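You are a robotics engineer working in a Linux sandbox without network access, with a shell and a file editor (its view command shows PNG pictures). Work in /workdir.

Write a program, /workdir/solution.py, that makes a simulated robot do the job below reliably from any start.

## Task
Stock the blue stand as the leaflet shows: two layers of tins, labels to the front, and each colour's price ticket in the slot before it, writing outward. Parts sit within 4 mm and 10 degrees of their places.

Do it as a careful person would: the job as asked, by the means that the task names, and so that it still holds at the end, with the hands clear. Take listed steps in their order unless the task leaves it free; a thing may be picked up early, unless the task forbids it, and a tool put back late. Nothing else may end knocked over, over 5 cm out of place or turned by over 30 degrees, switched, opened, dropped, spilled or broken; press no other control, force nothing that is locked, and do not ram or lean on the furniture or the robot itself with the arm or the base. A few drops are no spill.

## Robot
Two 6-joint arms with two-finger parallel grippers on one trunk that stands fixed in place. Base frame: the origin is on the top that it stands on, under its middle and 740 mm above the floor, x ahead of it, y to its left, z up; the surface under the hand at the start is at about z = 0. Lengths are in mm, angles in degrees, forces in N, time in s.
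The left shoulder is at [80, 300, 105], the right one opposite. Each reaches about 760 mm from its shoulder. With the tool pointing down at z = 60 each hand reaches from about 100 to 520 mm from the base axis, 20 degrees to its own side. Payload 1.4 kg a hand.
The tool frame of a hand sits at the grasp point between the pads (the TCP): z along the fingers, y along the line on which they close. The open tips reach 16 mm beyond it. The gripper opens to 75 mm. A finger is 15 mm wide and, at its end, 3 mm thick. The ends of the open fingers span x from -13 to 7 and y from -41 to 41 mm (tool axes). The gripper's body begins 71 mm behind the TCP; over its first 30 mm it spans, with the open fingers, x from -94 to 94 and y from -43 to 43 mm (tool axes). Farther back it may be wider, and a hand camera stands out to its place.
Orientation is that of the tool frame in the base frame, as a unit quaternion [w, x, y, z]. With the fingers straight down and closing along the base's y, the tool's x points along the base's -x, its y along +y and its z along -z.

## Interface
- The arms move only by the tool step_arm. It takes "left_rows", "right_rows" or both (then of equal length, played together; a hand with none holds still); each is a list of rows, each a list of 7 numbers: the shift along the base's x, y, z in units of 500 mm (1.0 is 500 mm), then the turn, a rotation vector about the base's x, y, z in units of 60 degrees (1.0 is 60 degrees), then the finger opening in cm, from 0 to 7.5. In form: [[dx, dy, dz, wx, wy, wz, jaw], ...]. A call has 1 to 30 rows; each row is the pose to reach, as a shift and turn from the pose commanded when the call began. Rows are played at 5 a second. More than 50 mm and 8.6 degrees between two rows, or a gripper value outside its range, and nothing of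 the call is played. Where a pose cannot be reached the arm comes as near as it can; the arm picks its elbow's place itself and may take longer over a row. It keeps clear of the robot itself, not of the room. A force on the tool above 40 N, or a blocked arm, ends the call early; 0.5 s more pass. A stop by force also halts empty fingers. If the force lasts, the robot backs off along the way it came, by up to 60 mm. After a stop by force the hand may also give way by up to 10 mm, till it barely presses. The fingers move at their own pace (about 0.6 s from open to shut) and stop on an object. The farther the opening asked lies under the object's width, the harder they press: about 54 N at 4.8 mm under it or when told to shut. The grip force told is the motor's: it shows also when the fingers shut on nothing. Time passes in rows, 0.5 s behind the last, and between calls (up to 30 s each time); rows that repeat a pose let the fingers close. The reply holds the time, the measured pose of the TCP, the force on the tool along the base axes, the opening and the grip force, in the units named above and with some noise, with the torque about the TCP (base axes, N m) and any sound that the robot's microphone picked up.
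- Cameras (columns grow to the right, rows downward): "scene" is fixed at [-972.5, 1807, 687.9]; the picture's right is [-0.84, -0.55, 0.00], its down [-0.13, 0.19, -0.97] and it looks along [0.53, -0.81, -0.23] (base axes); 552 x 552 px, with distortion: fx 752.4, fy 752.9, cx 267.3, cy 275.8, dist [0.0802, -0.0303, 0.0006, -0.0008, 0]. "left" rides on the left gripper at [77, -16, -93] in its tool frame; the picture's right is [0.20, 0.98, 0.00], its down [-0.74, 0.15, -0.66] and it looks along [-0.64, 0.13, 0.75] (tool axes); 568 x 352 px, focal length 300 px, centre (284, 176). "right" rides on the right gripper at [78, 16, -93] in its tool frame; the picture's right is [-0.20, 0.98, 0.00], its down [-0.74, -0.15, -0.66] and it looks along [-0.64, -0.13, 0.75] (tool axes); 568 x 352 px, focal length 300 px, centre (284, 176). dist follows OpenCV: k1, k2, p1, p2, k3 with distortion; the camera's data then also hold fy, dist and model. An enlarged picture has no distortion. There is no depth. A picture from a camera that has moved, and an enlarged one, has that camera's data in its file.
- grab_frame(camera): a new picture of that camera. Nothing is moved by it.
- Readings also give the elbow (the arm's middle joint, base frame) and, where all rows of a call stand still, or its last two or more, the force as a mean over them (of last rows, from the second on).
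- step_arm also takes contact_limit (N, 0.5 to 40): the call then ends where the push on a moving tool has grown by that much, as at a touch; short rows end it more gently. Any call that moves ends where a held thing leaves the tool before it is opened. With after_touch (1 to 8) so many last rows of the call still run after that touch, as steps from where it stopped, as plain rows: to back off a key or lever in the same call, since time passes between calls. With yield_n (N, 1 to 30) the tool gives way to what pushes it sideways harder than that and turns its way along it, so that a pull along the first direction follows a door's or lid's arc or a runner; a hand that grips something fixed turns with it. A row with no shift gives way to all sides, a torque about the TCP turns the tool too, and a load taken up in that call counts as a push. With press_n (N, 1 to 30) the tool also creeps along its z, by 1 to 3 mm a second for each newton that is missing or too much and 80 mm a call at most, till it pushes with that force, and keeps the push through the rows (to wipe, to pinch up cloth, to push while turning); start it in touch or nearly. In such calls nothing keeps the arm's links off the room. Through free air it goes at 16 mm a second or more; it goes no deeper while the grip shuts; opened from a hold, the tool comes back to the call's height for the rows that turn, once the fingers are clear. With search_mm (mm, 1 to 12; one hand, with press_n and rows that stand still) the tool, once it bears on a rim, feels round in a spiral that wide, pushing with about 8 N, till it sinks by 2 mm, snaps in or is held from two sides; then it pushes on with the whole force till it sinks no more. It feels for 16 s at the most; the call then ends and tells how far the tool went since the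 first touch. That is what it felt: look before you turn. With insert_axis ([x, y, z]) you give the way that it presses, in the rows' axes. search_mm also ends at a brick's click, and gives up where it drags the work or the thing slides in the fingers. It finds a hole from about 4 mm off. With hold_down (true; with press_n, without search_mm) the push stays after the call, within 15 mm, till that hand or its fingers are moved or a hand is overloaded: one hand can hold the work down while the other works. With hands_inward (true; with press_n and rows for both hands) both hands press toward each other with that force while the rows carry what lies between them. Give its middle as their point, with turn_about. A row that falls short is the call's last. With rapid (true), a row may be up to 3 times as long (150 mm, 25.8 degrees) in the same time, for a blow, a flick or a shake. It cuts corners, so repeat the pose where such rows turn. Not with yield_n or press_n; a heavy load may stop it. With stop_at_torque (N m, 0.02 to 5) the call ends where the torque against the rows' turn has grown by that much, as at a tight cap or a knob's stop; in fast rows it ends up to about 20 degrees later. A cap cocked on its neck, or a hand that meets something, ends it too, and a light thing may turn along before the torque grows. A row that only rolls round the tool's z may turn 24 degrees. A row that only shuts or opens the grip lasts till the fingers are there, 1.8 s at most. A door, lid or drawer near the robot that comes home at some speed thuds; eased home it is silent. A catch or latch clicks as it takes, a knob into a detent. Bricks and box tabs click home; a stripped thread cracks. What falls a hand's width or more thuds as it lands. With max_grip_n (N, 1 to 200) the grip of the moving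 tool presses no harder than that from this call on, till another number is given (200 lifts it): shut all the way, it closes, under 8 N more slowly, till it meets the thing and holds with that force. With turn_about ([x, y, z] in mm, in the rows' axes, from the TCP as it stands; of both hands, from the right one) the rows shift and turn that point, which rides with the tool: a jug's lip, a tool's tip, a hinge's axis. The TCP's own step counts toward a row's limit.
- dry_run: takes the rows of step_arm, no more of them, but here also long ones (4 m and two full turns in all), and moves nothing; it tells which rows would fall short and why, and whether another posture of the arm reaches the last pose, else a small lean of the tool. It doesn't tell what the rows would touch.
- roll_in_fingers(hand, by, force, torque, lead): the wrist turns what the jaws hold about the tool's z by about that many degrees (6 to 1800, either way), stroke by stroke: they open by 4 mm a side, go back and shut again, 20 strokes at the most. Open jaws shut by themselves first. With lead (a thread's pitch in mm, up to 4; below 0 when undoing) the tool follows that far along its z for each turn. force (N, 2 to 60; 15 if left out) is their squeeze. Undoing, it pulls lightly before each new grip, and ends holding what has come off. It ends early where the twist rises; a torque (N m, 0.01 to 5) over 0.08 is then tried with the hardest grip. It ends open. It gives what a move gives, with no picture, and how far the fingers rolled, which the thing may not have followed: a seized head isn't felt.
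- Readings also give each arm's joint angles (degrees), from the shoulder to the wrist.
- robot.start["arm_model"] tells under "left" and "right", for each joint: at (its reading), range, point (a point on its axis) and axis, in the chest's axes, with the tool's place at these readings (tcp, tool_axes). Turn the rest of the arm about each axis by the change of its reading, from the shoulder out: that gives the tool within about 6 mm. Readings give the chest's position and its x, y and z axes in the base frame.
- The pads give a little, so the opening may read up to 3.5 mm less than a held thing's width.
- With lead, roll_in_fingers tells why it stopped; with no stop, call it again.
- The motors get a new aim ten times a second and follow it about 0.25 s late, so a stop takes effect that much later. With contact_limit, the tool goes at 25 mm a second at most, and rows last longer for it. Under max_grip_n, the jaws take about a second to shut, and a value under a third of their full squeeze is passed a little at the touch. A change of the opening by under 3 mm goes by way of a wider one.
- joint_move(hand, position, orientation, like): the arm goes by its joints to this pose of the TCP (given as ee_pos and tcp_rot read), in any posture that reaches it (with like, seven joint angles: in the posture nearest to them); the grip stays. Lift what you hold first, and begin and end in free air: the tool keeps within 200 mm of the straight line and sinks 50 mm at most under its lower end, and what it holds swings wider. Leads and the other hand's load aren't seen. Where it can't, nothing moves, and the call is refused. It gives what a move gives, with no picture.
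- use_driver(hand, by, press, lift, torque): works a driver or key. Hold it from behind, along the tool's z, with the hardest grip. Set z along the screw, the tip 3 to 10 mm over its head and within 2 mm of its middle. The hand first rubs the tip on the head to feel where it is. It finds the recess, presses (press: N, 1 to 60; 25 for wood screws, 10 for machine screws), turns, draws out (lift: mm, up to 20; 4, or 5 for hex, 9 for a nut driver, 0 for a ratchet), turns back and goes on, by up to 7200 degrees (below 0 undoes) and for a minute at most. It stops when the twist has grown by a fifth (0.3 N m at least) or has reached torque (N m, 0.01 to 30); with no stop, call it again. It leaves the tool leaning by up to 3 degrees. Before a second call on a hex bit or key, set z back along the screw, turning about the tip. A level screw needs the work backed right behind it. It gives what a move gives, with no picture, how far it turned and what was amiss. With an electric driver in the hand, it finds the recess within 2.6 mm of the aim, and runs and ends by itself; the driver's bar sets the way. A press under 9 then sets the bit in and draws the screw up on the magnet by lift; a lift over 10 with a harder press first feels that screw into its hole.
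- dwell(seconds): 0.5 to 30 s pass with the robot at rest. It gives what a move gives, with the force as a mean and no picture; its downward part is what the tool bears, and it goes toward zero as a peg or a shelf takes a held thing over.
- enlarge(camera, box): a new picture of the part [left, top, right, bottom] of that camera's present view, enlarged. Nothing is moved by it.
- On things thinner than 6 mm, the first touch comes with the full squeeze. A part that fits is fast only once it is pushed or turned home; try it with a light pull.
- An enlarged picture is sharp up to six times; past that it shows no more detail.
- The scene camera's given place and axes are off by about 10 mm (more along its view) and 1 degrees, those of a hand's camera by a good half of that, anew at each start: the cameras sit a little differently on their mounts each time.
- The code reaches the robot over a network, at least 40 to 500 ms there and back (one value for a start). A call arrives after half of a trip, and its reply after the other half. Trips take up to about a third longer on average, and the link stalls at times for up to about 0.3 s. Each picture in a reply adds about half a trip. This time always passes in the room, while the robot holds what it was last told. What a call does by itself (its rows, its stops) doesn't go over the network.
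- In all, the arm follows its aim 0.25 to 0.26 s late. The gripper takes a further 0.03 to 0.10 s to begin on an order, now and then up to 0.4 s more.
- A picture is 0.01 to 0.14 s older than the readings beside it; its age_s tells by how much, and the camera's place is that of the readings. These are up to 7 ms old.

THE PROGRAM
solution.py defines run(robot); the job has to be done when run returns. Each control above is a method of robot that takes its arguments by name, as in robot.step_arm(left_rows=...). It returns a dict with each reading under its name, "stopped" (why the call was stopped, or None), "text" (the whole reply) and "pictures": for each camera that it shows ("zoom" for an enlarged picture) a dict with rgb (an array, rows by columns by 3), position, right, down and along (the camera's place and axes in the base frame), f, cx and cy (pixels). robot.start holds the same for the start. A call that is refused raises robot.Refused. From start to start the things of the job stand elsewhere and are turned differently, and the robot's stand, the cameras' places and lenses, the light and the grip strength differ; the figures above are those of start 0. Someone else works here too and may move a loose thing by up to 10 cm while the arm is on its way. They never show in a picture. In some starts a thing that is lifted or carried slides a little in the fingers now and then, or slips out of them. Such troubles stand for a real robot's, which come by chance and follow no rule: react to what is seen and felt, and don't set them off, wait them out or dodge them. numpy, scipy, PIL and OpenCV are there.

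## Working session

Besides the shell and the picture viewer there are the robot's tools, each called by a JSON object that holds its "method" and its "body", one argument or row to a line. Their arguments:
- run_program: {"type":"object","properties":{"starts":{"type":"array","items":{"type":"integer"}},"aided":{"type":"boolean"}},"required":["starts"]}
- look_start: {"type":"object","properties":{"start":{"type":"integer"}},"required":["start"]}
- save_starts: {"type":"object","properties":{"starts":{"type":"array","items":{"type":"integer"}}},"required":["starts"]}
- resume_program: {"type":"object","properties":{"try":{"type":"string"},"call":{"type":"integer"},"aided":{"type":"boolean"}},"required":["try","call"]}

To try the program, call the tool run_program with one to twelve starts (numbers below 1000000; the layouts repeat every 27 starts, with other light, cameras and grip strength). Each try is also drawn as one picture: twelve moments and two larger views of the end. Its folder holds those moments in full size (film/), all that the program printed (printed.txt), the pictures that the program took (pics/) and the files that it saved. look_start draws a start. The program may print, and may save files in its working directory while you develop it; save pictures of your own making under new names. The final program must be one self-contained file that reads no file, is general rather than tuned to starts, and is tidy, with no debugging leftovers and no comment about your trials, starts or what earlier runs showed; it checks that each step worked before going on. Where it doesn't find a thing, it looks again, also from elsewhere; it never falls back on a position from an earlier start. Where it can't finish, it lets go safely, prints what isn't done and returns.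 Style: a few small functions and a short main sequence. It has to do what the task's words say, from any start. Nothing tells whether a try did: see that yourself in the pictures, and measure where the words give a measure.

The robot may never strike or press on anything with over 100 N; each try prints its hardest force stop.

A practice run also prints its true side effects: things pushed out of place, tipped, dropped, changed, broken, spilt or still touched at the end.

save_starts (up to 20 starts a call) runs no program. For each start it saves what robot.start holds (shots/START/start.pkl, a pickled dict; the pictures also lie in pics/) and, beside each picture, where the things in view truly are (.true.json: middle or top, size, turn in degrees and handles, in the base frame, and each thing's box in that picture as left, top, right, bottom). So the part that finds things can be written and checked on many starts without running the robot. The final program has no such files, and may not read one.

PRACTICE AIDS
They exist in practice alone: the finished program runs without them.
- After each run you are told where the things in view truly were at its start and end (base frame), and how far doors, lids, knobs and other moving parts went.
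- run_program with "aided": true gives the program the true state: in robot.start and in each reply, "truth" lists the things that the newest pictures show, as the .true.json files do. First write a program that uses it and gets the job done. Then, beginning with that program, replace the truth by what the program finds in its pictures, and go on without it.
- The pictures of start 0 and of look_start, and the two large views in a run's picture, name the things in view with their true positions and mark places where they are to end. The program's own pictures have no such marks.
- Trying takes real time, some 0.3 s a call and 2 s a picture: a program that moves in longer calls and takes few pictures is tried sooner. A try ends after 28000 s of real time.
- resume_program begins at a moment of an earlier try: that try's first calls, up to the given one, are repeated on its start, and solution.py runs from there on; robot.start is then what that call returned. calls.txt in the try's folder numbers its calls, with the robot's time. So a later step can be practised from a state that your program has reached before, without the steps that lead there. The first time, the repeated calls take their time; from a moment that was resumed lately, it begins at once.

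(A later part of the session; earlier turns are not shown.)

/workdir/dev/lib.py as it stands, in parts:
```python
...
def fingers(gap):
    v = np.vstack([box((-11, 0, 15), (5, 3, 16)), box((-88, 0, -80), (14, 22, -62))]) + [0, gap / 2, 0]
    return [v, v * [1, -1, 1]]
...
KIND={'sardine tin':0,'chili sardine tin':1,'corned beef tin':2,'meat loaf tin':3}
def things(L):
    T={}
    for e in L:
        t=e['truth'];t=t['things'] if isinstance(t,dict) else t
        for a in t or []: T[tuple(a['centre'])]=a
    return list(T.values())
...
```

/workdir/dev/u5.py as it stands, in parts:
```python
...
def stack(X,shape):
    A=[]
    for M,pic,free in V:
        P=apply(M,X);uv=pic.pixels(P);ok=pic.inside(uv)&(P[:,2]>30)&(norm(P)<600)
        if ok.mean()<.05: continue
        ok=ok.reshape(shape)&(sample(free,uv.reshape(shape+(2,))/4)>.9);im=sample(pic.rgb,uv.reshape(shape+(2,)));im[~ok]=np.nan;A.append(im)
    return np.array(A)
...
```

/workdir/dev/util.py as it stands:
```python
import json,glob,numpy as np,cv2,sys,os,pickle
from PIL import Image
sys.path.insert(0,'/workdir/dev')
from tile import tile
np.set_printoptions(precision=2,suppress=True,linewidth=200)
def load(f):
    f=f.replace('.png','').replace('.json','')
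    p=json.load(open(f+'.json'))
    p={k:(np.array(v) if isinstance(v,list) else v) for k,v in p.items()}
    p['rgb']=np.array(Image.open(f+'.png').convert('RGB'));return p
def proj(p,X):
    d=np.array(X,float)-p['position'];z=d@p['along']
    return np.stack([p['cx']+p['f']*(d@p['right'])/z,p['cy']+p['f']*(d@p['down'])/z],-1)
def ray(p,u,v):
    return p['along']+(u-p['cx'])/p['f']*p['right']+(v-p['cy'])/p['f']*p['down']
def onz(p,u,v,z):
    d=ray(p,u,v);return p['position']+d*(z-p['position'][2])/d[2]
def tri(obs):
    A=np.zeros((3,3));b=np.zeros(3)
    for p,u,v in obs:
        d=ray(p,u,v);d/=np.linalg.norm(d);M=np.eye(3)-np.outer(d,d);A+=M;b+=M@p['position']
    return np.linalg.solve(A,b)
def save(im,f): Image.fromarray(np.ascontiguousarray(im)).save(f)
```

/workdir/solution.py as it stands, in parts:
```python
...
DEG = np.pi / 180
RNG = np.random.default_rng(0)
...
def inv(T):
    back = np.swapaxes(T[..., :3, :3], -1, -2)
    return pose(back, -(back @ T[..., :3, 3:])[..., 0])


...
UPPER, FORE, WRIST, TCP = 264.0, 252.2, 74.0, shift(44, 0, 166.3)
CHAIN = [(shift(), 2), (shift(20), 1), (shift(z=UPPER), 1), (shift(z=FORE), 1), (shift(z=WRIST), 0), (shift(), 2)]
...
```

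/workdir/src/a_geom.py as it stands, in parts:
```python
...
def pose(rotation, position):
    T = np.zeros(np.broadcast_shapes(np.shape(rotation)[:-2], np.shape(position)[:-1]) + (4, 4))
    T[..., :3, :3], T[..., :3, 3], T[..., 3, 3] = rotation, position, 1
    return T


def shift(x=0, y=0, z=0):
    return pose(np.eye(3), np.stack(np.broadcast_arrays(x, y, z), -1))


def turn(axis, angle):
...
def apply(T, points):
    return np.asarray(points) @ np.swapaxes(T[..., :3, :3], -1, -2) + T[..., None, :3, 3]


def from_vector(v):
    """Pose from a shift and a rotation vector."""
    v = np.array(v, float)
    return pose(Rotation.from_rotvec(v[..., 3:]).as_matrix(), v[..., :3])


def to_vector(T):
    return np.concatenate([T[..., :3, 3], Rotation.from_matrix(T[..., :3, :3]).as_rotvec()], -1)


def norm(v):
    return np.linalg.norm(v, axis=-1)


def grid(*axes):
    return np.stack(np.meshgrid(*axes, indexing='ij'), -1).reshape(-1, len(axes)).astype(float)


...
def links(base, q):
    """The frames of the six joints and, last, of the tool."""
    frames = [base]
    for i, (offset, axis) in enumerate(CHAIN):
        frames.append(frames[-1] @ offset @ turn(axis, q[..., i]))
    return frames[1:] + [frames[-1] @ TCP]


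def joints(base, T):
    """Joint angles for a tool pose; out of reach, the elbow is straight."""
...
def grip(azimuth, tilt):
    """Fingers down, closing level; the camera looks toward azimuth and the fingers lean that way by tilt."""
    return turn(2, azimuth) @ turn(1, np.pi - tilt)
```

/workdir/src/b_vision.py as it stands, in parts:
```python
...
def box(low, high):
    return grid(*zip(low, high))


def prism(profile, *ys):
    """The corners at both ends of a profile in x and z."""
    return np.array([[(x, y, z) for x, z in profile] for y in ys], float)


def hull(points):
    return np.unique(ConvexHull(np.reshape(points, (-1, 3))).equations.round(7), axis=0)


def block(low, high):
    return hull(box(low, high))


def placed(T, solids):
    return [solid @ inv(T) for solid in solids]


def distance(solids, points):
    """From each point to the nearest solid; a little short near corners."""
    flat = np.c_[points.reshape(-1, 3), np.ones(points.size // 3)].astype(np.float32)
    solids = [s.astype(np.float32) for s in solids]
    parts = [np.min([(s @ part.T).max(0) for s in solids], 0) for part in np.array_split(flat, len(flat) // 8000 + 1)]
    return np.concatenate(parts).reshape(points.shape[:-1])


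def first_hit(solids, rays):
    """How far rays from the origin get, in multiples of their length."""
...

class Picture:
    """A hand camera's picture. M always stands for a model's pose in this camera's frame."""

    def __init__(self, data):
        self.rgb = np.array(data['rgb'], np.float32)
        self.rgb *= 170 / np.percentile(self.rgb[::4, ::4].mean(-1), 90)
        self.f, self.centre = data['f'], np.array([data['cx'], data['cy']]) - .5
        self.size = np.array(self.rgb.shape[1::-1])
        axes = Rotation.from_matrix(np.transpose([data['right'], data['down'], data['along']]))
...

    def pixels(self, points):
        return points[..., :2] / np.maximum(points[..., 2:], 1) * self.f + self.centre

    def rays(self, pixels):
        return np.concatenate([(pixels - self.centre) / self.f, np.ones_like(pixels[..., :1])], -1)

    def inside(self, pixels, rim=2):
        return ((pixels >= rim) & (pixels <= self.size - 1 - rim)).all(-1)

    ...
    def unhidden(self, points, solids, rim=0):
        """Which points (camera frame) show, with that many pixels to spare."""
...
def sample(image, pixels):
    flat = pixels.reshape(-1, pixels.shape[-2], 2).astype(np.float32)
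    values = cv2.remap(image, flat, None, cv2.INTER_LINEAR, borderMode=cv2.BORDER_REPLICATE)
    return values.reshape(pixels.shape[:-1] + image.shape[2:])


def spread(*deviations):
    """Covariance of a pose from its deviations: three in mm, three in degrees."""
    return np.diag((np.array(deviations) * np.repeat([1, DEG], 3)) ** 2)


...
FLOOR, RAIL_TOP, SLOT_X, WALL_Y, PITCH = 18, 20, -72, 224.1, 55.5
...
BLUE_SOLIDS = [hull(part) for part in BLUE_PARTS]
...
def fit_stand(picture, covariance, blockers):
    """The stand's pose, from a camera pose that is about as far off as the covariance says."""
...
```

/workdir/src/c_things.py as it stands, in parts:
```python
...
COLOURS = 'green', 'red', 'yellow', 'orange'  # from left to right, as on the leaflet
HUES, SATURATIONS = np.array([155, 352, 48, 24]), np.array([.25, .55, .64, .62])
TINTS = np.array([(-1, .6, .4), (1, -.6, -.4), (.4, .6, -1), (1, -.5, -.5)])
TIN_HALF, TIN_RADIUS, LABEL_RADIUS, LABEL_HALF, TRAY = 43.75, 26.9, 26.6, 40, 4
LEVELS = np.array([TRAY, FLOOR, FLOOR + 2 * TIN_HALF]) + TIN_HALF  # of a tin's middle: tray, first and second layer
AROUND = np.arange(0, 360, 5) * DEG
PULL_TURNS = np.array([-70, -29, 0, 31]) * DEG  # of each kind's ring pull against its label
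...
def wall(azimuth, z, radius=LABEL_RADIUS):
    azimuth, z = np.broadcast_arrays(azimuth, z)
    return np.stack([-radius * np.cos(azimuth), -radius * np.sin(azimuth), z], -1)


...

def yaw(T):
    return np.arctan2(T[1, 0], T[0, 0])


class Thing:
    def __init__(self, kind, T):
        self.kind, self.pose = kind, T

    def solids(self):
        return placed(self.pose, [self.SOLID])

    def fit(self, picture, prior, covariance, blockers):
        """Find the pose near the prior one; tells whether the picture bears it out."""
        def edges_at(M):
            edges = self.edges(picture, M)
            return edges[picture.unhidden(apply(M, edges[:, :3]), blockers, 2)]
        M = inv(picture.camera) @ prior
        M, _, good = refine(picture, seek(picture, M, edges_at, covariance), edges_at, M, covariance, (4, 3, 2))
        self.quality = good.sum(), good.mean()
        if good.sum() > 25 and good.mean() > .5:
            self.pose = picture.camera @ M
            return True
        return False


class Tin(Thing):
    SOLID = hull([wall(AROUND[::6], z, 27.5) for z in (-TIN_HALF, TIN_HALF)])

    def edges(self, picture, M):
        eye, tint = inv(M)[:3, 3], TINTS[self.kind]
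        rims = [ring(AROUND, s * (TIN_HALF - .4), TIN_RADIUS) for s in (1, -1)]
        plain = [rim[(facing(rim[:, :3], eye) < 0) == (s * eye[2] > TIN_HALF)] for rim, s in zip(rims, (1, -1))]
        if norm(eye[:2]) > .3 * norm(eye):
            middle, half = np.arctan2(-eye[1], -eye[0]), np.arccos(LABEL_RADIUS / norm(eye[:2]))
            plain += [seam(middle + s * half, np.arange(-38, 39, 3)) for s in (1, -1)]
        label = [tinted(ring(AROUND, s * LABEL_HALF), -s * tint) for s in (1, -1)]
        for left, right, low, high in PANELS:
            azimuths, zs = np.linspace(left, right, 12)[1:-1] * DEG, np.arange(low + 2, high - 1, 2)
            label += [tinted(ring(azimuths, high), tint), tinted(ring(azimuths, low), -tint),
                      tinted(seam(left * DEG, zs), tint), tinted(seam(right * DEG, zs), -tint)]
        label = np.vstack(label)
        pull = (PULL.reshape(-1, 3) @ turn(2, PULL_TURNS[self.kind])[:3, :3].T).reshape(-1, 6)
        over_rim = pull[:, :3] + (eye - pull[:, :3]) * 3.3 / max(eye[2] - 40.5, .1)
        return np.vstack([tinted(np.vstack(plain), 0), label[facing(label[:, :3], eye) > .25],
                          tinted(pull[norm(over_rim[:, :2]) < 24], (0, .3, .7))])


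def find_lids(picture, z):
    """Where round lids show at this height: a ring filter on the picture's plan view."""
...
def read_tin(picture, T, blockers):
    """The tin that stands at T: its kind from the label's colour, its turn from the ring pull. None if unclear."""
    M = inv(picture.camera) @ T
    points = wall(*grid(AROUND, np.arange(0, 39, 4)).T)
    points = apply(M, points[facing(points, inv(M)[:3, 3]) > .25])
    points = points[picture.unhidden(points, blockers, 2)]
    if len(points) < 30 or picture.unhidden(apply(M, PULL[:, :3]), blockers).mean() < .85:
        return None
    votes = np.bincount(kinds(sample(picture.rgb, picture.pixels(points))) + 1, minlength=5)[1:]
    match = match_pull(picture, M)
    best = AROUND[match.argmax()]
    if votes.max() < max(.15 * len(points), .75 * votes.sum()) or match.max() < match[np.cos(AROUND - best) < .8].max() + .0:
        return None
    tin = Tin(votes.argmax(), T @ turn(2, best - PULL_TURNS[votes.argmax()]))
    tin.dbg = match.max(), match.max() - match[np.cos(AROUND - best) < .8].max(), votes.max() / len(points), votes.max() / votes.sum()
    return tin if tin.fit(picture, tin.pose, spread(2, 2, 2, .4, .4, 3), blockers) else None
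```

```bash
cd /workdir; export OMP_NUM_THREADS=1; python3 - <<'E'
s=open('src/b_vision.py').read()
i=s.index('class Picture');j=s.index('    def pixels')
s=s[:i]+'''def camera_pose(data):
    return pose(Rotation.from_matrix(np.transpose([data['right'], data['down'], data['along']])).as_matrix(), data['position'])


class Picture:
    """A hand camera's picture, white-balanced on the grey hand. M always is a model's pose in this camera's frame."""

    def __init__(self, data, camera, hand):
        rgb, self.camera, self.hand = np.array(data['rgb'], np.float32), camera, hand
        self.f, self.centre, self.size = data['f'], np.array([data['cx'], data['cy']]) - .5, np.array(rgb.shape[1::-1])
        spots = grid(*(np.arange(4, n, 8) for n in self.size))
        rgb /= np.median(sample(rgb, spots[np.isfinite(first_hit(hand, self.rays(spots)))]), 0) + 3
        self.rgb = rgb * 170 / np.percentile(rgb[::4, ::4].mean(-1), 90)

'''+s[j:]
open('src/b_vision.py','w').write(s)
s=open('src/c_things.py').read()
s=s.replace("np.array([155, 352, 48, 24]), np.array([.25, .55, .64, .62])","np.array([150, 2, 46, 27]), np.array([.25, .55, .62, .62])")
s=s.replace("""    best = AROUND[match.argmax()]
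    if votes.max() < max(.15 * len(points), .75 * votes.sum()) or match.max() < match[np.cos(AROUND - best) < .8].max() + .0:
        return None
    tin = Tin(votes.argmax(), T @ turn(2, best - PULL_TURNS[votes.argmax()]))
    tin.dbg = match.max(), match.max() - match[np.cos(AROUND - best) < .8].max(), votes.max() / len(points), votes.max() / votes.sum()
""","""    if votes.max() < max(.15 * len(points), .75 * votes.sum()) or match.max() < .35:
        return None
    tin = Tin(votes.argmax(), T @ turn(2, AROUND[match.argmax()] - PULL_TURNS[votes.argmax()]))
""")
s=s.replace('''class Thing:
    def __init__''','''def grips(depth, tilts, azimuths):
    """Tool poses in a thing's frame, by tilt and azimuth."""
    return shift(z=depth) @ grip(np.array(azimuths) * DEG, np.array(tilts)[:, None] * DEG)


class Thing:
    def __init__''')
s=s.replace('''    SOLID = hull([wall(AROUND[::6], z, 27.5) for z in (-TIN_HALF, TIN_HALF)])
''','''    SOLID = hull([wall(AROUND[::6], z, 27.5) for z in (-TIN_HALF, TIN_HALF)])
    SKIN = wall(*grid(AROUND[::9], [-TIN_HALF, 0, TIN_HALF]).T, 27.5)
    GRIPS = grips(TIN_HALF - 22, [-50, -30, -15, 0, 10, 20, 28, 36, 50], np.arange(0, 360, 10))
    GRIP_COSTS = np.array([8, 2.5, 1.2, .6, .2, 0, .4, 1.2, 8])[:, None]
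    TURNS, WIDTH, OPENING = 36, 53, 75

    def way_out(self, T, solids):
        """Shifts that lead from resting at T into free air: on the stand forward first, and off a lone neighbour."""
        if not on_stand(T):
            return np.array([(0, 0, 6), (0, 0, 35), (0, 0, 70), (0, 0, 105)])
        left, right = distance(solids, T[:3, 3] + [(0, 38, -30), (0, -38, -30)]) < 0
        aside = 10 * (int(right) - int(left))
        if T[2, 3] < 100:
            return np.array([(0, 0, 6), (-22, aside, 9), (-22, aside, 55), (-22, aside, 102)])
        return np.array([(0, 0, 5), (-22, aside, 9), (-48, aside, 14), (-72, aside, 25)])
''')
s=s.replace('''def yaw(T):''','''def on_stand(T):
    return abs(T[0, 3]) < 60 and abs(T[1, 3]) < WALL_Y


def yaw(T):''')
open('src/c_things.py','w').write(s)
E
cat > src/d_arm.py <<'E'


# ---------------------------------------------------------------- an arm: its calibration, its shape and its moves

class Trouble(Exception):
    pass


# What is calibrated: the arm's base in the world (6), joint offsets (6), the camera's seat (6),
# how the joints give under the hand's weight (6), and a tin's weight as a share of the hand's (1).
USUAL = np.r_[np.zeros(18), np.array([0, 1.7, 1.3, 2.3, 5.7, 2]) * DEG / 1000, .25]
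DOUBT = np.r_[40, 80, 1.5, np.array([.5, .6, 4, .1, .8, .8, 3, 3, 3]) * DEG, 6, 6, 6, np.full(3, .6 * DEG),
              np.array([.1, 1.5, 1.5, 3, 3, 3]) * DEG / 1000, .15]
WOBBLE = spread(.7, .7, .7, .2, .2, .2)  # of the camera, about its calibrated pose
PLAY = np.array([.13, .25, .16, .23, .31, .15]) * DEG  # by which friction keeps each joint behind its aim
SAG = np.array([0, 0, 0, 0, 0, 0]) * DEG / 1000  # of each joint per mm of a tin's lever
PARKED = np.array([0, -45, 90, 90, 0, 0]) * DEG

FINGER = [(x, r, z, r) for z, r, xs in ((13, 2.5, (-8, 2)), (0, 3, (-14, 4)), (-15, 4, (-20, 5)), (-30, 6, (-28, -10, 5)),
                                        (-48, 8, (-45, -20, 4)), (-68, 11, (-78, -50, -22, 5))) for x in xs]
HAND = [(x, y, -90, 12) for x in (-76, -44, -12) for y in (-31, 0, 31)] + [
    (-44, 0, -115, 32), (-44, 0, -166, 34), (-85, 0, -118, 20), (85, -18, -103, 19), (35, -9, -120, 10)]
FOREARM = np.array([(0, 0, 0, 55), (0, 0, 85, 45), (0, 0, 170, 45)])
JOINT_BOX = np.array([(0, 0, 0, 50), (-65, 0, 74, 42), (-55, 0, 30, 40)])


def levers(frames, point):
    """The lever of a weight at this point of the tool about each joint."""
    at = apply(frames[-1], [point])[..., 0, :]
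    return np.stack([(np.cross(at - F[..., :3, 3], [0, 0, -1]) * F[..., :3, axis]).sum(-1)
                     for F, (_, axis) in zip(frames, CHAIN)], -1)


def wobble(M):
    """The camera's wobble as a covariance of the pose M of what it sees."""
    carry = to_vector(inv(M) @ from_vector(np.eye(6) * 1e-5) @ M).T * 1e5
    return carry @ WOBBLE @ carry.T


class Arm:
    """Angles and poses are the true ones, in the world's frame, unless they are called readings or aims."""

    def __init__(self, robot, name):
        self.robot, self.name, self.side = robot, name, 1 if name == 'left' else -1
        self.nominal = shift(60, 300 * self.side, 105)
        self.held, self.hold, self.jaw, self.picture = None, None, 75, None
        self.sights, self.params, self.covariance, self.touch_up = [], USUAL, np.eye(len(USUAL)), np.eye(4)
        self.read(robot.start)
        self.aim = self.reading
        self.seat = inv(links(self.nominal, self.reading)[-1]) @ camera_pose(robot.start['pictures'][name])

    def read(self, reply):
        w, *axis = reply[self.name + '_tcp_rot']
        self.reading = joints(self.nominal, pose(Rotation.from_quat(axis + [w]).as_matrix(), reply[self.name + '_ee_pos']))
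        self.gap = reply[self.name + '_finger_gap']

    @property
    def load(self):
        return float(isinstance(self.held, Tin))

    @property
    def base(self):
        return self.touch_up @ self.base_for(self.params)

    @property
    def mount(self):
        return self.seat @ from_vector(self.params[12:18])

    @property
    def angles(self):
        return self.reading + self.error(self.reading + self.params[6:12], self.load, self.params)

    @property
    def tool(self):
        return links(self.base, self.angles)[-1]

    def base_for(self, params):
        return from_vector(params[..., :6]) @ shift(-305, 50) @ self.nominal

    def error(self, angles, load, params):
        """How far the joints truly are beyond their readings."""
        frames = links(self.nominal, angles)
        weight = levers(frames, (-44, 0, -110)) + params[..., 24:] * load * levers(frames, (0, 0, 20))
        return params[..., 6:12] + params[..., 18:24] * weight

    def misfit(self, readings, loads, Ms):
        """How the stand's expected poses differ from the seen ones, and the derivatives by the parameters."""
        params = self.params + np.vstack([0 * DOUBT, np.diag(DOUBT) * 1e-4])[:, None]
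        angles = readings + self.error(readings + params[..., 6:12], loads, params)
        cameras = links(self.base_for(params), angles)[-1] @ self.seat @ from_vector(params[..., 12:18])
        off = to_vector(inv(cameras @ Ms))
        return off[0], (off[1:] - off[0]).transpose(1, 2, 0) * 1e4

    def calibrate(self):
        readings, loads, Ms, weights = map(np.array, zip(*self.sights))
        for _ in range(3 if len(Ms) < 20 else 1):
            off, J = self.misfit(readings, loads, Ms)
            trust = weights / (1 + off[:, None] @ weights @ off[..., None] / 20)
            self.covariance = np.linalg.inv(np.eye(len(USUAL)) + (J.transpose(0, 2, 1) @ trust @ J).sum(0))
            slope = (self.params - USUAL) / DOUBT + (off[:, None] @ trust @ J).sum(0)[0]
            self.params = self.params - self.covariance @ slope * DOUBT

    def snap(self, things):
        """A picture. Where it shows the stand, that improves the calibration and sets the arm right hereabouts."""
        data = self.robot.grab_frame(camera=self.name)['pictures'][self.name]
        self.reading, self.touch_up = joints(self.nominal, camera_pose(data) @ inv(self.seat)), np.eye(4)
        self.picture = picture = Picture(data, self.tool @ self.mount, placed(inv(self.mount), self.hand_solids()))
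        M = inv(picture.camera)
        J = self.misfit(self.reading[None], self.load, M)[1][0]
        doubt = J @ self.covariance @ J.T + wobble(M)
        M, information, good = fit_stand(picture, doubt, blockers(picture, things))
        if good.sum() > 40 and good.mean() > .55:
            weight = np.linalg.inv(4 * np.linalg.inv(information + 1e-3 * np.linalg.inv(doubt)) + wobble(M))
            self.sights.append((self.reading, [self.load], M, weight))
            self.calibrate()
            self.touch_up = inv(self.tool @ self.mount @ M)
            picture.camera = inv(M)
        return picture

    def hand_solids(self):
        finger = np.vstack([box((-11, 0, 15), (5, 3, 16)), box((-80, 0, -80), (10, 20, -64))]) + [0, self.gap / 2, 0]
        return [hull(finger), hull(finger * [1, -1, 1]), block((-90, -60, -105), (0, 60, -72))]

    def spheres(self, angles, gap, carried=np.zeros((0, 4))):
        """Middles and radii of spheres that cover the arm from the elbow on, with what it carries."""
        frames, finger = links(self.base, angles), np.array(FINGER) + [0, gap / 2, 0, 0]
        hand = np.vstack([finger, finger * [1, -1, 1, 1], np.array(HAND) * [1, self.side, 1, 1]])
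        parts = (frames[2], FOREARM), (frames[3], JOINT_BOX), (frames[-1], hand)
        middles = [apply(F, part[:, :3]) for F, part in parts] + [apply(frames[-1], carried[..., :3])]
        return np.concatenate(middles, -2), np.r_[FOREARM[:, 3], JOINT_BOX[:, 3], hand[:, 3], np.zeros(carried.shape[-2])]

    def margin(self, angles):
        return np.minimum(margin(angles), margin(angles - self.params[6:12]))

    def reach(self, T, pivot=None):
        """Angles for tool poses. Those out of reach lean outward about the pivot as little as will do."""
        pivot = (T[..., :3, 3] if pivot is None else pivot)[..., None, :]
        out = pivot - self.base[:3, 3]
        frame = pose(np.eye(3), pivot) @ turn(2, np.arctan2(out[..., 1], out[..., 0]))
        angles = joints(self.base, frame @ turn(1, -np.arange(0, 25, 3) * DEG) @ inv(frame) @ T[..., None, :, :])
        first = np.minimum(self.margin(angles), 2.5).argmax(-1)
        return np.take_along_axis(angles, first[..., None, None], -2)[..., 0, :]

    def play(self, aims, **options):
        start, T = links(self.nominal, self.aim)[-1], links(self.nominal, aims)[-1]
        rows = np.c_[(T - start)[:, :3, 3] / 500, to_vector(T @ inv(start))[:, 3:] / (60 * DEG), [self.jaw / 10] * len(T)]
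        reply = self.robot.step_arm(**{self.name + '_rows': rows.tolist()}, **options)
        self.read(reply)
        self.aim = self.reading if reply['stopped'] else aims[-1]
        if self.held:
            self.held.pose = self.tool @ self.hold
        if reply['stopped']:
            raise Trouble(reply['stopped'])

    def follow(self, path, pace=28, touching=False):
        """Go through these angles, easing in and out and leading each joint by its play and its sag."""
        path = np.vstack([self.angles, path])
        path = np.vstack([np.linspace(a, b, 8, endpoint=False) for a, b in zip(path, path[1:])] + [path[-1]])
        tools = links(self.base, path)[-1]
        steps = to_vector(inv(tools[:-1]) @ tools[1:])
        arc = np.r_[0, np.cumsum(np.maximum(norm(steps[:, :3]), 330 * norm(steps[:, 3:])) + 1e-9)]
        calls = int(arc[-1] / pace / 28) + 1
        share = np.linspace(0, 1, int(arc[-1] / pace / calls) + 3)
        for call in range(calls):
            along = arc[-1] * (call + share ** 2 * (3 - 2 * share)) / calls
            angles = np.transpose([np.interp(along, arc, column) for column in path.T])
            lead = PLAY * np.tanh(np.diff(angles, axis=0) / (.004 * DEG))
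            lead -= SAG * self.load * levers(links(self.nominal, angles[1:]), (0, 0, 20))
            self.play(angles[1:] - self.error(angles[1:], self.load, self.params) + lead)
            if not touching:
                self.aim = self.reading + lead[-1] + np.clip((self.aim - self.reading - lead[-1]) / 2, -.1 * DEG, .1 * DEG)

    def settle(self, T, within, tries=4):
        """Bring the TCP this near to its place."""
        for _ in range(tries):
            if norm((self.tool - T)[:3, 3]) < within:
                return
            self.follow(joints(self.base, T), 4)
        if norm((self.tool - T)[:3, 3]) > 4:
            raise Trouble('the hand does not get to its place')

    def set_jaw(self, opening, **options):
        if opening != self.jaw:
            self.jaw = opening
            self.play(self.aim[None], **options)


def blockers(picture, things, but=None):
    """What may hide something in the picture, in the camera's frame."""
    near = [t for t in things if t is not but and norm(t.pose[:3, 3] - picture.camera[:3, 3]) < 600]
    return picture.hand + placed(inv(picture.camera), [solid for thing in near for solid in thing.solids()])
E
cat > src/e_plan.py <<'E'


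# ---------------------------------------------------------------- keeping clear of the room, and planning

FAR = 2000
ROOM = [block((-FAR, -FAR, -FAR), (FAR, FAR, 2)),  # the table, its side and back walls, the next display and its leaflet
        block((-FAR, -FAR, 0), (FAR, -526, FAR)), block((405, -FAR, 0), (FAR, FAR, FAR)),
        block((-180, 545, 0), (FAR, FAR, 150)), block((125, 590, 0), (FAR, FAR, 380)),
        hull(prism([(115, 0), (115, 95), (270, 355), (410, 355), (410, 0)], -225, 225)),  # the leaflet and the stand
        block((-81, -240, 0), (75, 240, 21)), block((60, -240, 0), (75, 240, 97))] + BLUE_SOLIDS[4:]
GOODS = block((-FAR, -FAR, 0), (FAR, FAR, 93))  # free moves stay above all that may stand on the table
UNSEEN = [block((-FAR, -FAR, 0), (FAR, FAR, 130)), block((-FAR, -FAR, 0), (FAR, -410, FAR)),
          block((80, -FAR, 0), (FAR, FAR, 320)), block((-FAR, 500, 0), (FAR, FAR, FAR))]  # till the stand is found


def obstacles(arm, things, but=None):
    """The room, the things, the camera post, this arm's foot and the other arm, parked."""
    robot = [block((-60, -60, 0), (60, 60, FAR)), block((10, 300 * arm.side - 50, 0), (110, 300 * arm.side + 50, 150)),
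             block((-170, -300 * arm.side - 70, 0), (130, -300 * arm.side + 70, 540)),
             block((60, -300 * arm.side - 70, 235), (255, -300 * arm.side + 70, 540))]
    return (ROOM + placed(arm.base @ inv(arm.nominal), robot) + ([] if arm.sights else UNSEEN)
            + [solid for thing in things if thing is not but and thing is not arm.held for solid in thing.solids()])


def clearance(arm, angles, solids, gap, *carried):
    middles, radii = arm.spheres(angles, gap, *carried)
    return distance(solids, middles) - radii


def route(arm, goal, solids):
    """A clear path to the goal angles: straight if that will do, else a curve bent by two control points."""
    carried = [apply(arm.hold, arm.held.SKIN)] if arm.held else []
    share = np.linspace(0, 1, 26)[:, None]
    straight, gap = arm.angles + share * (goal - arm.angles), max(arm.gap, arm.jaw)
    first, last = clearance(arm, straight[[0, -1]], solids, gap, *carried).min(-1)
    needed = np.minimum(np.minimum(first + 60 * share, last + 60 * (1 - share)) - 1, 22)[:, 0]
    bends, scatter = np.zeros((1, 2, 6)), np.array([12, 16, 16, 20, 20, 25]) * DEG
    for _ in range(9):
        paths = straight + 3 * share * (1 - share) * ((1 - share) * bends[:, :1] + share * bends[:, 1:])
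        short = np.maximum(needed - clearance(arm, paths, solids, gap, *carried).min(-1),
                           3 * (min(2, *arm.margin(straight[[0, -1]])) - arm.margin(paths))).clip(0)
        order = np.argsort(short.sum(1) + short.max(1) * 5 + 20 * norm(bends).sum(1))
        if short[order[0]].max() < 3:
            return paths[order[0]]
        best = bends[order[:5]]
        scatter = scatter if len(bends) == 1 else .55 * scatter + .45 * best.std(0)
        bends = np.r_[best[:1], best.mean(0) + scatter * RNG.normal(size=(50, 2, 6))]
    return None


def travel(arm, goal, things):
    """Go to the goal angles through free air, if need be by way of a high posture."""
    solids = obstacles(arm, things) + [GOODS]
    for high in [None] + [np.r_[swing, -25 * DEG, 80 * DEG, 80 * DEG, 0, goal[5]] for swing in (arm.angles[0], goal[0])]:
        path = None if high is None else route(arm, high, solids)
        if path is not None:
            arm.follow(path)
        path = route(arm, goal, solids)
        if path is not None:
            return arm.follow(path)
    raise Trouble('there is no clear way')


def best_view(arm, targets, weights, things, taken, far):
    """Angles, unlike those taken, from which the camera sees most of the weighted targets; and which it sees."""
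    angles = RNG.uniform([-80, -55, 30, 110, -45, -108], [80, 50, 135, 190, 45, 108], (4000, 6)) * DEG
    angles[:, 3] -= angles[:, 1] + angles[:, 2]
    tools = links(arm.base, angles)[-1]
    usable = (arm.margin(angles) > 4) & (tools[:, 2, 3] > 130)
    angles, cameras = angles[usable], tools[usable] @ arm.mount
    points = apply(inv(cameras), targets)
    seen = (norm(points) < far) & (cameras[:, None, 2, 3] - targets[:, 2] > .55 * norm(points))
    seen &= arm.picture.inside(arm.picture.pixels(points), 30)
    seen[seen] = arm.picture.unhidden(points[seen], placed(inv(arm.mount), arm.hand_solids()), 20)
    score = seen @ weights * np.prod([1 - np.exp(-2 * norm(angles - one) ** 2) for one in taken], 0)
    order = np.argsort(-score)[:400]
    clear = clearance(arm, angles[order], obstacles(arm, things) + [GOODS], arm.gap).min(-1) > 28
    return angles[order[clear.argmax()]] if clear.any() else PARKED, seen[order[clear.argmax()]]


def ways(arm, thing, T, holds, solids):
    """For a thing at rest at T with the tool at holds in its frame: the angles along which the
    open hand leaves it, and those along which the hand takes it away. Both begin at the grasp."""
    tools = T @ holds
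    rise = max(55, 125 - T[2, 3] - thing.GRIPS[0, 0, 2, 3])
    shifts = np.vstack([[0, 0, 0], thing.way_out(T, solids)])
    foot = T[..., None, :3, 3] + shifts - [0, 0, 30]
    return (arm.reach(shift(z=np.array([0, 15, 35, rise])) @ tools[..., None, :, :]),
            arm.reach(shift(*shifts.T) @ tools[..., None, :, :], foot))


def grip_costs(arm, thing, T, holds, solids):
    """How awkward it is to take or leave the thing at T with each hold; infinite where it cannot be done."""
    costs = np.full(holds.shape[:-2], np.inf)
    near = arm.margin(joints(arm.base, shift(z=np.array([-3, 9]))[:, None, None] @ T @ holds)).min(0)
    able = near > 2
    if able.any():
        empty, laden = ways(arm, thing, T, holds[able], solids)
        room = clearance(arm, empty[:, [0, 2, 3]], solids, thing.OPENING).min((1, 2))
        laden_room = clearance(arm, laden[:, 1:], solids, thing.WIDTH, apply(inv(holds[able]), thing.SKIN)[:, None])
        laden_room[..., -len(thing.SKIN):] += 8
        room = np.minimum(room, laden_room.min((1, 2)))
        fit = (room > 3) & (arm.margin(np.concatenate([empty, laden], 1)).min(1) > 2)
        costs[able] = np.where(fit, 6 * np.exp(-room.clip(0) / 5) + 3 * np.exp(-near[able] / 4), np.inf)
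    return costs


class Plan:
    """The cheapest way to bring a thing to its place, if need be by setting it down at spots and taking it anew."""

    def __init__(self, arms, thing, place, spots, things):
        self.arms, self.thing, self.things, self.spots = arms, thing, things, [place] + spots
        tables = np.array([[self.costs(arm, T, thing.GRIPS) for T in self.spots] for arm in arms])
        tables = np.stack([np.roll(tables, -k, -1) for k in range(thing.TURNS)], 2)  # arm, spot, turn, tilt, azimuth
        self.to_go = np.full(tables.shape[1:3], np.inf)
        for _ in range(4):
            self.to_go[0, 0] = 0
            self.held_costs = 4 + thing.GRIP_COSTS + (tables + self.to_go[..., None, None]).min((1, 2))
            self.to_go = (tables + self.held_costs[:, None, None]).min((0, 3, 4))
        self.to_go[0, 0] = 0

    def costs(self, arm, T, holds):
        return grip_costs(arm, self.thing, T, holds, obstacles(arm, self.things, self.thing))

    def taking(self):
        """The whole cost, and the arm and hold with which to take the thing where it is."""
        costs = self.held_costs + [self.costs(arm, self.thing.pose, self.thing.GRIPS) for arm in self.arms]
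        costs += RNG.uniform(0, .05, costs.shape)
        arm, tilt, azimuth = np.unravel_index(costs.argmin(), costs.shape)
        return costs.min(), self.arms[arm], self.thing.GRIPS[tilt, azimuth]

    def leaving(self, arm):
        """Where to set the thing down, as the arm holds it now."""
        turns = turn(2, np.arange(self.thing.TURNS) * 2 * np.pi / self.thing.TURNS)
        costs = self.to_go + [self.costs(arm, T, (turns @ inv(arm.hold))[None])[0] for T in self.spots]
        if np.isinf(costs.min()):
            raise Trouble('there is nowhere to set it down')
        spot, k = np.unravel_index(costs.argmin(), costs.shape)
        return self.spots[spot] @ turns[k]
E
python3 - <<'E'
s=open('/workdir/src/d_arm.py').read()
s=s.replace("carried=np.zeros((0, 4))","carried=np.zeros((0, 3))").replace("apply(frames[-1], carried[..., :3])","apply(frames[-1], carried)")
open('/workdir/src/d_arm.py','w').write(s)
E
cat > dev/lay.py <<'E'
from lib import *
# complete layouts (stand frame) from the saved truths
STANDY={}
def layout(s):
    T={}
    for f in glob.glob(f'shots/{s}/pics/*.true.json'):
        t=json.load(open(f));t=t['things'] if isinstance(t,dict) else t
        for a in t: T[tuple(a['centre'])]=a
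    tin=[a for a in T.values() if 'tin' in a['name']];ymin=min(a['centre'][1] for a in tin);sy=round((ymin+455)/50)*50
    out=[Tin(KIND[a['name']],shift(a['centre'][0]-310,a['centre'][1]-sy,47.75)@turn(2,(a['yaw']+90)*DEG)) for a in tin]
    return sy,out
if __name__=='__main__':
    for s in [0,2,3,5,12,14]:
        sy,T=layout(s);print(s,sy,[(t.kind,*t.pose[:2,3].astype(int).tolist(),round(yaw(t.pose)/DEG)) for t in sorted(T,key=lambda t:(t.pose[1,3]>0,t.kind,yaw(t.pose)))])
E
python3 dev/lay.py
```

```text
0 -50 [(0, -101, -367, -34), (0, 49, -449, -21), (1, -100, -284, -27), (1, -25, -324, -22), (1, -25, -408, 70), (3, 47, -281, 34), (0, -84, 456, 22), (0, 58, 368, 58), (1, -90, 291, 45), (2, 58, 285, -61), (2, -17, 329, -10), (2, 65, 450, 4), (3, -11, 412, -17)]
2 -150 [(0, -97, -362, -39), (0, 45, -457, -26), (1, -89, -279, -32), (1, -18, -326, -27), (1, -25, -409, 65), (2, -103, -444, -25), (3, 58, -289, 29), (0, -70, 453, 20), (0, 70, 361, 57), (1, -82, 288, 43), (2, 67, 277, -63), (2, -7, 324, -12), (2, 78, 443, 2)]
3 50 [(0, -84, -370, -35), (0, 64, -454, -22), (1, -82, -287, -28), (1, -8, -328, -23), (1, -9, -412, 69), (2, -84, -452, -21), (3, 66, -286, 33), (0, -45, 445, 28), (0, 106, 373, 65), (1, -34, 280, 51), (2, 114, 290, -55), (2, 35, 326, -4), (2, 103, 455, 10)]
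5 50 [(0, -76, -372, -32), (0, 76, -449, -19), (1, -78, -289, -25), (1, -2, -327, -20), (1, 1, -410, 72), (2, -72, -454, -18), (3, 69, -281, 36), (0, -59, 445, 22), (0, 84, 359, 59), (1, -65, 280, 45), (2, 84, 275, -61), (2, 9, 319, -9), (2, 89, 441, 4), (3, 14, 402, -17), (3, -62, 364, 14)]
12 -150 [(0, -91, -367, -33), (0, 60, -445, -20), (1, -16, -322, -21), (1, -14, -406, 71), (3, 56, -277, 35), (0, -122, 459, 23), (0, 23, 375, 60), (1, -124, 294, 46), (2, 24, 291, -60), (2, -51, 334, -8), (2, 27, 457, 5), (3, -48, 417, -16), (3, -123, 378, 15)]
14 -50 [(0, -124, -355, -42), (0, 14, -455, -28), (1, -113, -272, -34), (1, -44, -322, -29), (1, -55, -405, 63), (3, 33, -288, 27), (0, 33, 449, 22), (0, 176, 362, 59), (1, 27, 283, 45), (2, 176, 278, -61), (2, 101, 322, -9), (2, 181, 444, 4), (3, 106, 405, -17)]
```

```bash
cd /workdir; export OMP_NUM_THREADS=1; python3 - <<'E'
s=open('src/d_arm.py').read()
s=s.replace("self.held.pose = self.tool @ self.hold","self.held.pose = self.tool @ inv(self.hold)")
open('src/d_arm.py','w').write(s)
s=open('src/e_plan.py').read()
s=s.replace("carried = [apply(arm.hold, arm.held.SKIN)]","carried = [apply(inv(arm.hold), arm.held.SKIN)]").replace("(turns @ inv(arm.hold))[None])[0]","turns @ arm.hold)")
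open('src/e_plan.py','w').write(s)
s=open('src/c_things.py').read()
s=s.replace('''    def fit(self, picture, prior''','''    def sits(self, kind, place, mm=2.5, degrees=6):
        off = to_vector(inv(place) @ self.pose)
        return self.kind == kind and norm(off[:2]) < mm and abs(off[2]) < 4 and norm(off[3:]) < degrees * DEG

    def fit(self, picture, prior''')
s=s.replace('''    def way_out(self, T, solids):''','''    def at_rest(self):
        """The nearest pose in which it stands upright."""
        x, y, z = self.pose[:3, 3]
        return shift(x, y, LEVELS[1 + (z > 100)] if on_stand(self.pose) else LEVELS[0]) @ turn(2, yaw(self.pose))

    def way_out(self, T, solids):''')
open('src/c_things.py','w').write(s)
E
cat > src/f_job.py <<'E'


# ---------------------------------------------------------------- the job

TRAYS = grid(np.arange(-170, 200, 40), np.arange(270, 490, 40), [91])


class Job:
    def __init__(self, robot):
        self.arms, self.things = [Arm(robot, name) for name in ('left', 'right')], []

    def all(self, shape, kind=None):
        return [t for t in self.things if isinstance(t, shape) and kind in (None, t.kind)]

    def go(self, arm, angles, jaw=None):
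        """Move one arm; the other is parked first."""
        for other in self.arms:
            if other is not arm and abs(other.angles - PARKED).max() > 8 * DEG:
                travel(other, PARKED, self.things)
        arm.set_jaw(arm.jaw if jaw is None else jaw)
        travel(arm, angles, self.things)

    def discover(self, picture, levels):
        """Add the tins in the picture that are not known yet."""
        lids = [T for z in levels for T in find_lids(picture, z + TIN_HALF)
                if on_stand(T) == (z > LEVELS[0]) and abs(T[1, 3]) < 530]
        new = [Tin(None, T) for T in lids if all(norm((t.pose - T)[:3, 3]) > 12 for t in self.things)]
        for lid in new:
            tin = read_tin(picture, lid.pose, blockers(picture, self.things + new, lid))
            if tin:
                self.things[:] = [t for t in self.things if norm((t.pose - tin.pose)[:3, 3]) > 45] + [tin]

    def survey(self, arm, targets, views, far, done=lambda: False):
        """Look at the targets from various sides."""
        weights, taken = np.ones(len(targets)), []
        while len(taken) < views and not done():
            angles, seen = best_view(arm, targets, weights, self.things, taken, far)
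            taken.append(angles)
            weights[seen] *= .4
            self.go(arm, angles, 8)
            picture = arm.snap(self.things)
            if len(arm.sights) > 4:
                self.discover(picture, LEVELS[:1])

    def take(self, arm, thing, hold):
        """Look again from just above the thing, grip it and lift it clear. False if it is not where it was."""
        before, solids = thing.pose, obstacles(arm, self.things, thing)
        self.go(arm, ways(arm, thing, before, hold, solids)[0][-1], thing.OPENING)
        picture = arm.snap(self.things)
        if not thing.fit(picture, thing.at_rest(), spread(3, 3, 2, .5, .5, 4), blockers(picture, self.things, thing)):
            self.things.remove(thing)
        self.discover(picture, [thing.at_rest()[2, 3]])
        if thing not in self.things or not thing.sits(thing.kind, before, 7, 10):
            return False
        empty, laden = ways(arm, thing, thing.pose, hold, solids)
        arm.follow(empty[-2::-1], 10)
        arm.settle(thing.pose @ hold, 1)
        arm.set_jaw(0)
        if abs(arm.gap - thing.WIDTH) > 4:
            raise Trouble('the grip missed')
        arm.held, arm.hold = thing, inv(thing.pose) @ arm.tool
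        arm.hold = arm.hold @ shift(y=inv(arm.hold)[1, 3])
        arm.follow(laden[1:], 14)
        return True

    def check_hold(self, arm):
        """See how the held thing lies in the fingers."""
        picture, thing = arm.snap(self.things), arm.held
        for doubt in spread(2, 2, 3, 2, 2, 3), spread(7, 7, 10, 9, 9, 8):
            if thing.fit(picture, arm.tool @ inv(arm.hold), doubt, picture.hand):
                arm.hold = inv(thing.pose) @ arm.tool
                return

    def leave(self, arm, plan):
        """Set the held thing down where the plan says, let go, and see where it came to rest."""
        thing, solids, T = arm.held, obstacles(arm, self.things), None
        for _ in range(4):
            earlier, T = T, plan.leaving(arm)
            if earlier is not None and np.allclose(earlier, T):
                break
            self.go(arm, ways(arm, thing, T, arm.hold, solids)[1][-1])
            self.check_hold(arm)
        shifts = thing.way_out(T, solids)
        arm.follow(ways(arm, thing, T, arm.hold, solids)[1][-2:1:-1], 12)
        arm.settle(shift(*shifts[1]) @ T @ arm.hold, 1.5)
        self.check_hold(arm)
        arm.follow(joints(arm.base, shift(*shifts[0]) @ T @ arm.hold), 5)
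        arm.settle(shift(*shifts[0]) @ T @ arm.hold, .6)
        arm.follow(joints(arm.base, shift(z=-2) @ T @ arm.hold), 2.5, touching=True)
        hold, arm.held, thing.pose = arm.hold, None, T
        arm.set_jaw(thing.OPENING)
        arm.follow(ways(arm, thing, T, hold, solids)[0][1:], 12)
        picture = arm.snap(self.things)
        if not thing.fit(picture, T, spread(2.5, 2.5, 1, .5, .5, 4), blockers(picture, self.things, thing)):
            self.things.remove(thing)

    def fill(self, shape, kind, place, later):
        """Bring a thing of this kind to its place; later are the places that are still free."""
        for _ in range(10):
            if any(thing.sits(kind, place) for thing in self.all(shape)):
                return
            loose = [t for t in self.all(shape, kind) if not t.pose[2, 3] < place[2, 3] - 40 or not on_stand(t.pose)]
            started = [t for t in loose if on_stand(t.pose) and any(norm((t.pose - T)[:3, 3]) < 27 for T in [place] + later)]
            options = []
            for thing in started or [t for t in loose if not on_stand(t.pose)]:
                spots = [T for T in later + [thing.at_rest()] if not any(
                    t is not thing and norm((t.pose - T)[:3, 3]) < 50 for t in self.things)]
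                plan = Plan(self.arms, thing, place, spots, self.things)
                cost, arm, hold = plan.taking()
                options.append((cost - (place[2, 3] < 100) * abs((thing.pose - place)[1, 3]) / 30, plan, arm, hold))
            cost, plan, arm, hold = min(options, key=lambda option: option[0])
            if np.isinf(cost):
                raise Trouble('no way')
            if self.take(arm, plan.thing, hold):
                self.leave(arm, plan)
        raise Trouble('gave up')


def wake(arm):
    """From wherever the hand is: up, a little inward, and into the parked posture."""
    swing, raised = arm.angles[0], shift(z=30) @ arm.tool
    higher = shift(*(raised[:3, 3] + (-25 * np.cos(swing), -25 * np.sin(swing), 60))) @ grip(swing, 25 * DEG)
    arm.follow([joints(arm.base, raised), joints(arm.base, higher), np.r_[swing, np.array([-25, 85, 80, 0, 0]) * DEG]])
    arm.follow(PARKED)


def run(robot):
    job = Job(robot)
    for arm in job.arms:
        wake(arm)
    for arm in job.arms:
        job.survey(arm, grid([-80, -20, 60], np.linspace(-260, 260, 11), [20]), 9, 520)
        job.survey(arm, TRAYS * [1, arm.side, 1], 8, 330, lambda: sum(t.pose[1, 3] * arm.side > 0 for t in job.things) >= 8)
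    middle = np.mean([arm.base[1, 3] for arm in job.arms])
    columns = sorted(range(8), key=lambda k: -abs((3.5 - k) * PITCH - middle))
    for z in LEVELS[1:]:
        places = [shift(0, (3.5 - k) * PITCH, z) for k in columns]
        for i, k in enumerate(columns):
            job.fill(Tin, k // 2, places[i], places[i + 1:])
    for arm in job.arms:
        job.go(arm, PARKED)
E
cat > dev/fake.py <<'E'
# planner test without pictures: python3 dev/fake.py starts...
from lay import *
TR=[(0,-84,-370,-35),(0,64,-454,-22),(1,-82,-287,-28),(1,-8,-328,-23),(1,-9,-412,69),(2,-84,-452,-21),(3,66,-286,33),(3,66,-370,50)]
TL=[(0,-59,445,22),(0,84,359,59),(1,-65,280,45),(2,84,275,-61),(2,9,319,-9),(2,89,441,4),(3,14,402,-17),(3,-62,364,14)]
def full(s):
    sy,T=layout(s);out=[]
    for tp,sg in ((TR,-1),(TL,1)):
        tp=np.array(tp,float);A=[t for t in T if t.pose[1,3]*sg>0];z=np.array([complex(*t.pose[:2,3]) for t in A]);w=tp[:,1]+1j*tp[:,2];best=None
        for a in np.arange(-15,16,1.):
            r=np.exp(1j*a*DEG)
            for i in np.nonzero(tp[:,0]==A[0].kind)[0]:
                p=(w-w[i])*r+z[0];e=sum(abs(p[tp[:,0]==t.kind]-zz).min() for t,zz in zip(A,z))
                if best is None or e<best[0]: best=e,p,a
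        out+=[Tin(int(k),shift(p.real,p.imag,47.75)@turn(2,(y+best[2])*DEG)) for (k,_,_,y),p in zip(tp,best[1])]
    return sy,out
class R: pass
def make(s,seed=0):
    rg=np.random.default_rng(s+100*seed);sy,tins=full(s);rb=R();rb.start=pickle.load(open(f'shots/{s}/start.pkl','rb'));job=Job(rb);job.things=tins;st=dict(rows=0,ops=[],minc=99)
    for arm in job.arms:
        arm.params=USUAL.copy();arm.params[:2]=-5+rg.normal()*10,-sy-50+rg.normal()*7;arm.params[9:12]=rg.normal(size=3)*2.5*DEG;arm.sights=[1];arm.reading=arm.aim=PARKED
        def play(aims,arm=arm,**o):
            T=links(arm.nominal,np.vstack([arm.aim,aims]))[-1];d=to_vector(inv(T[:-1])@T[1:]);assert norm(d[:,:3]).max()<50 and norm(d[:,3:]).max()<8.6*DEG and len(aims)<=30,(norm(d[:,:3]).max(),norm(d[:,3:]).max()/DEG,len(aims))
            arm.reading=arm.aim=aims[-1];st['rows']+=len(aims)+4;arm.gap=max(arm.jaw,53 if not hasattr(job,'cur') else job.cur.WIDTH)
            if arm.held: arm.held.pose=arm.tool@inv(arm.hold)
        arm.play=play;arm.snap=lambda things:type('P',(),dict(hand=[],camera=np.eye(4)))
    job.discover=lambda *a:None
    take=job.take
    def tk(arm,thing,hold):
        job.cur=thing;st['ops'].append('%s%s%d'%('grYO'[thing.kind],arm.name[0].upper(),round(np.arcsin(hold[:3,0]@[0,0,-1])/DEG)));return take(arm,thing,hold)
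    job.take=tk
    return job,st,sy
Thing.fit=lambda *a:True
if __name__=='__main__':
  for s in map(int,sys.argv[1:]):
    job,st,sy=make(s);t0=time.time()
    try:
        middle=np.mean([arm.base[1,3] for arm in job.arms]);columns=sorted(range(8),key=lambda k:-abs((3.5-k)*PITCH-middle))
        for z in LEVELS[1:]:
            places=[shift(0,(3.5-k)*PITCH,z) for k in columns]
            for i,k in enumerate(columns): job.fill(Tin,k//2,places[i],places[i+1:]);st['ops'][-1]+=','
        r='ok'
    except Trouble as e: r='FAIL %s col %d z %d'%(e,k,z)
    print(s,sy,r,len(st['ops']),'%ds cpu %ds'%(st['rows']/5,time.time()-t0),' '.join(st['ops']),flush=True)
E
(python3 dev/fake.py 0 > dev/o1.txt 2>&1 &  python3 -m cProfile -s cumtime dev/fake.py 2 2>&1 | head -30 | cut -c1-250; wait); cat dev/o1.txt
```

```text
         1560081 function calls (1536369 primitive calls) in 9.673 seconds

   Ordered by: cumulative time

   ncalls  tottime  percall  cumtime  percall filename:lineno(function)
    901/1    0.112    0.000    9.677    9.677 {built-in method builtins.exec}
        1    0.000    0.000    9.677    9.677 fake.py:1(<module>)
       83    0.011    0.000    7.669    0.092 __init__.py:1(<module>)
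        1    0.002    0.002    6.262    6.262 f_job.py:97(fill)
       85    0.003    0.000    6.050    0.071 e_plan.py:122(costs)
       85    0.077    0.001    5.617    0.066 e_plan.py:92(grip_costs)
        4    0.036    0.009    5.579    1.395 e_plan.py:111(__init__)
      146    0.021    0.000    3.665    0.025 e_plan.py:25(clearance)
    878/1    0.014    0.000    3.347    3.347 <frozen importlib._bootstrap>:1349(_find_and_load)
    849/1    0.010    0.000    3.347    3.347 <frozen importlib._bootstrap>:1304(_find_and_load_unlocked)
    821/1    0.008    0.000    3.347    3.347 <frozen importlib._bootstrap>:911(_load_unlocked)
    671/1    0.010    0.000    3.347    3.347 <frozen importlib._bootstrap_external>:1017(exec_module)
   2037/3    0.007    0.000    3.346    1.115 <frozen importlib._bootstrap>:480(_call_with_frames_removed)
        1    0.000    0.000    3.345    3.345 lay.py:1(<module>)
        1    0.001    0.001    3.343    3.343 lib.py:1(<module>)
      206    1.803    0.009    2.960    0.014 b_vision.py:26(distance)
        3    0.001    0.000    2.691    0.897 _support_alternative_backends.py:1(<module>)
        1    0.000    0.000    2.653    2.653 a_geom.py:1(<module>)
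  763/216    0.004    0.000    2.276    0.011 <frozen importlib._bootstrap>:1398(_handle_fromlist)
   577/81    0.003    0.000    2.238    0.028 {built-in method builtins.__import__}
       74    0.031    0.000    1.663    0.022 e_plan.py:81(ways)
        1    0.000    0.000    1.556    1.556 _signal_api.py:1(<module>)
      148    0.297    0.002    1.543    0.010 d_arm.py:135(reach)
        1    0.000    0.000    1.048    1.048 _peak_finding.py:1(<module>)
    28190    1.038    0.000    1.038    0.000 {method 'reduce' of 'numpy.ufunc' objects}
Traceback (most recent call last):
  File "/workdir/dev/fake.py", line 40, in <module>
    for i,k in enumerate(columns): job.fill(Tin,k//2,places[i],places[i+1:]);st['ops'][-1]+=','
                                   ~~~~~~~~^^^^^^^^^^^^^^^^^^^^^^^^^^^^^^^^^
  File "/workdir/src/f_job.py", line 115, in fill
    self.leave(arm, plan)
    ~~~~~~~~~~^^^^^^^^^^^
  File "/workdir/src/f_job.py", line 78, in leave
    earlier, T = T, plan.leaving(arm)
                    ~~~~~~~~~~~~^^^^^
  File "/workdir/src/e_plan.py", line 135, in leaving
    costs = self.to_go + [self.costs(arm, T, turns @ arm.hold) for T in self.spots]
                          ~~~~~~~~~~^^^^^^^^^^^^^^^^^^^^^^^^^^
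  File "/workdir/src/e_plan.py", line 123, in costs
    return grip_costs(arm, self.thing, T, holds, obstacles(arm, self.things, self.thing))
  File "/workdir/src/e_plan.py", line 98, in grip_costs
    empty, laden = ways(arm, thing, T, holds[able], solids)
                                       ~~~~~^^^^^^
IndexError: boolean index did not match indexed array along axis 0; size of axis is 36 but size of corresponding boolean axis is 1
```

```bash
cd /workdir; export OMP_NUM_THREADS=1; python3 - <<'E'
s=open('src/e_plan.py').read()
s=s.replace("shift(z=np.array([-3, 9]))[:, None, None] @ T @ holds)).min(0)","shift(z=np.array([-3, 9])) @ (T @ holds)[..., None, :, :])).min(-1)")
open('src/e_plan.py','w').write(s)
E
(python3 dev/fake.py 0 3 24 > dev/o1.txt 2>&1 &  python3 dev/fake.py 2 14 34 2>&1 | tail -20; wait); cat dev/o1.txt
```

```text
2 -150 ok 24 926s cpu 57s OL20 OR20, OL20 OR20, YL20 YR20, YL28, rR10, rR20, gR20, gR28 gR0, OR20, OR20 OR20, YL20 YR20, YR28 YR20, rR20, rL28, gL20, gL10 gL20,
14 -50 ok 20 755s cpu 41s OL20 OR20, OL36, gR20, YL20, gR28 gL20, YR0, rR0, rR20, OR20, OR20, gL20, YL20 YR28, gL28, YL36 YR20, rR20, rL20,
34 50 ok 20 785s cpu 44s gR20 gL20, gR36, OL20, rR20, OL20, rR0, YL0, YL10, gL20, gL10, OR20, rL28, OR28 OR20, rR28, YL20 YL20, YR36 YR28,
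0 -50 ok 22 820s cpu 55s OL20 OR20, OL20 OR20, gR20, YL20, gR20 gL20, YR0, rR0, rR20, OR20, OR10 OR28, gL20, YL20 YR20, gL20, YL20 YL28, rR20, rL20,
3 50 ok 22 853s cpu 44s gR20 gL20, gR20 gL20, rR20, OL20, rR0, OL20, YL0, YL10, gL20, gL20, rL28, OR20, rR28, OR20, YL20 YL20, YR-15 YR-15 YR28 YR20,
24 -150 FAIL there is nowhere to set it down col 1 z 149 21 783s cpu 45s OL20 OR20, OL20 OR20, YL20 YR20, YL28, rR10, rR10, gR28, gR10, OR20, OR28 OR28, YR28, YR36 YR28, rL28, rR10, gL20, gL0
```

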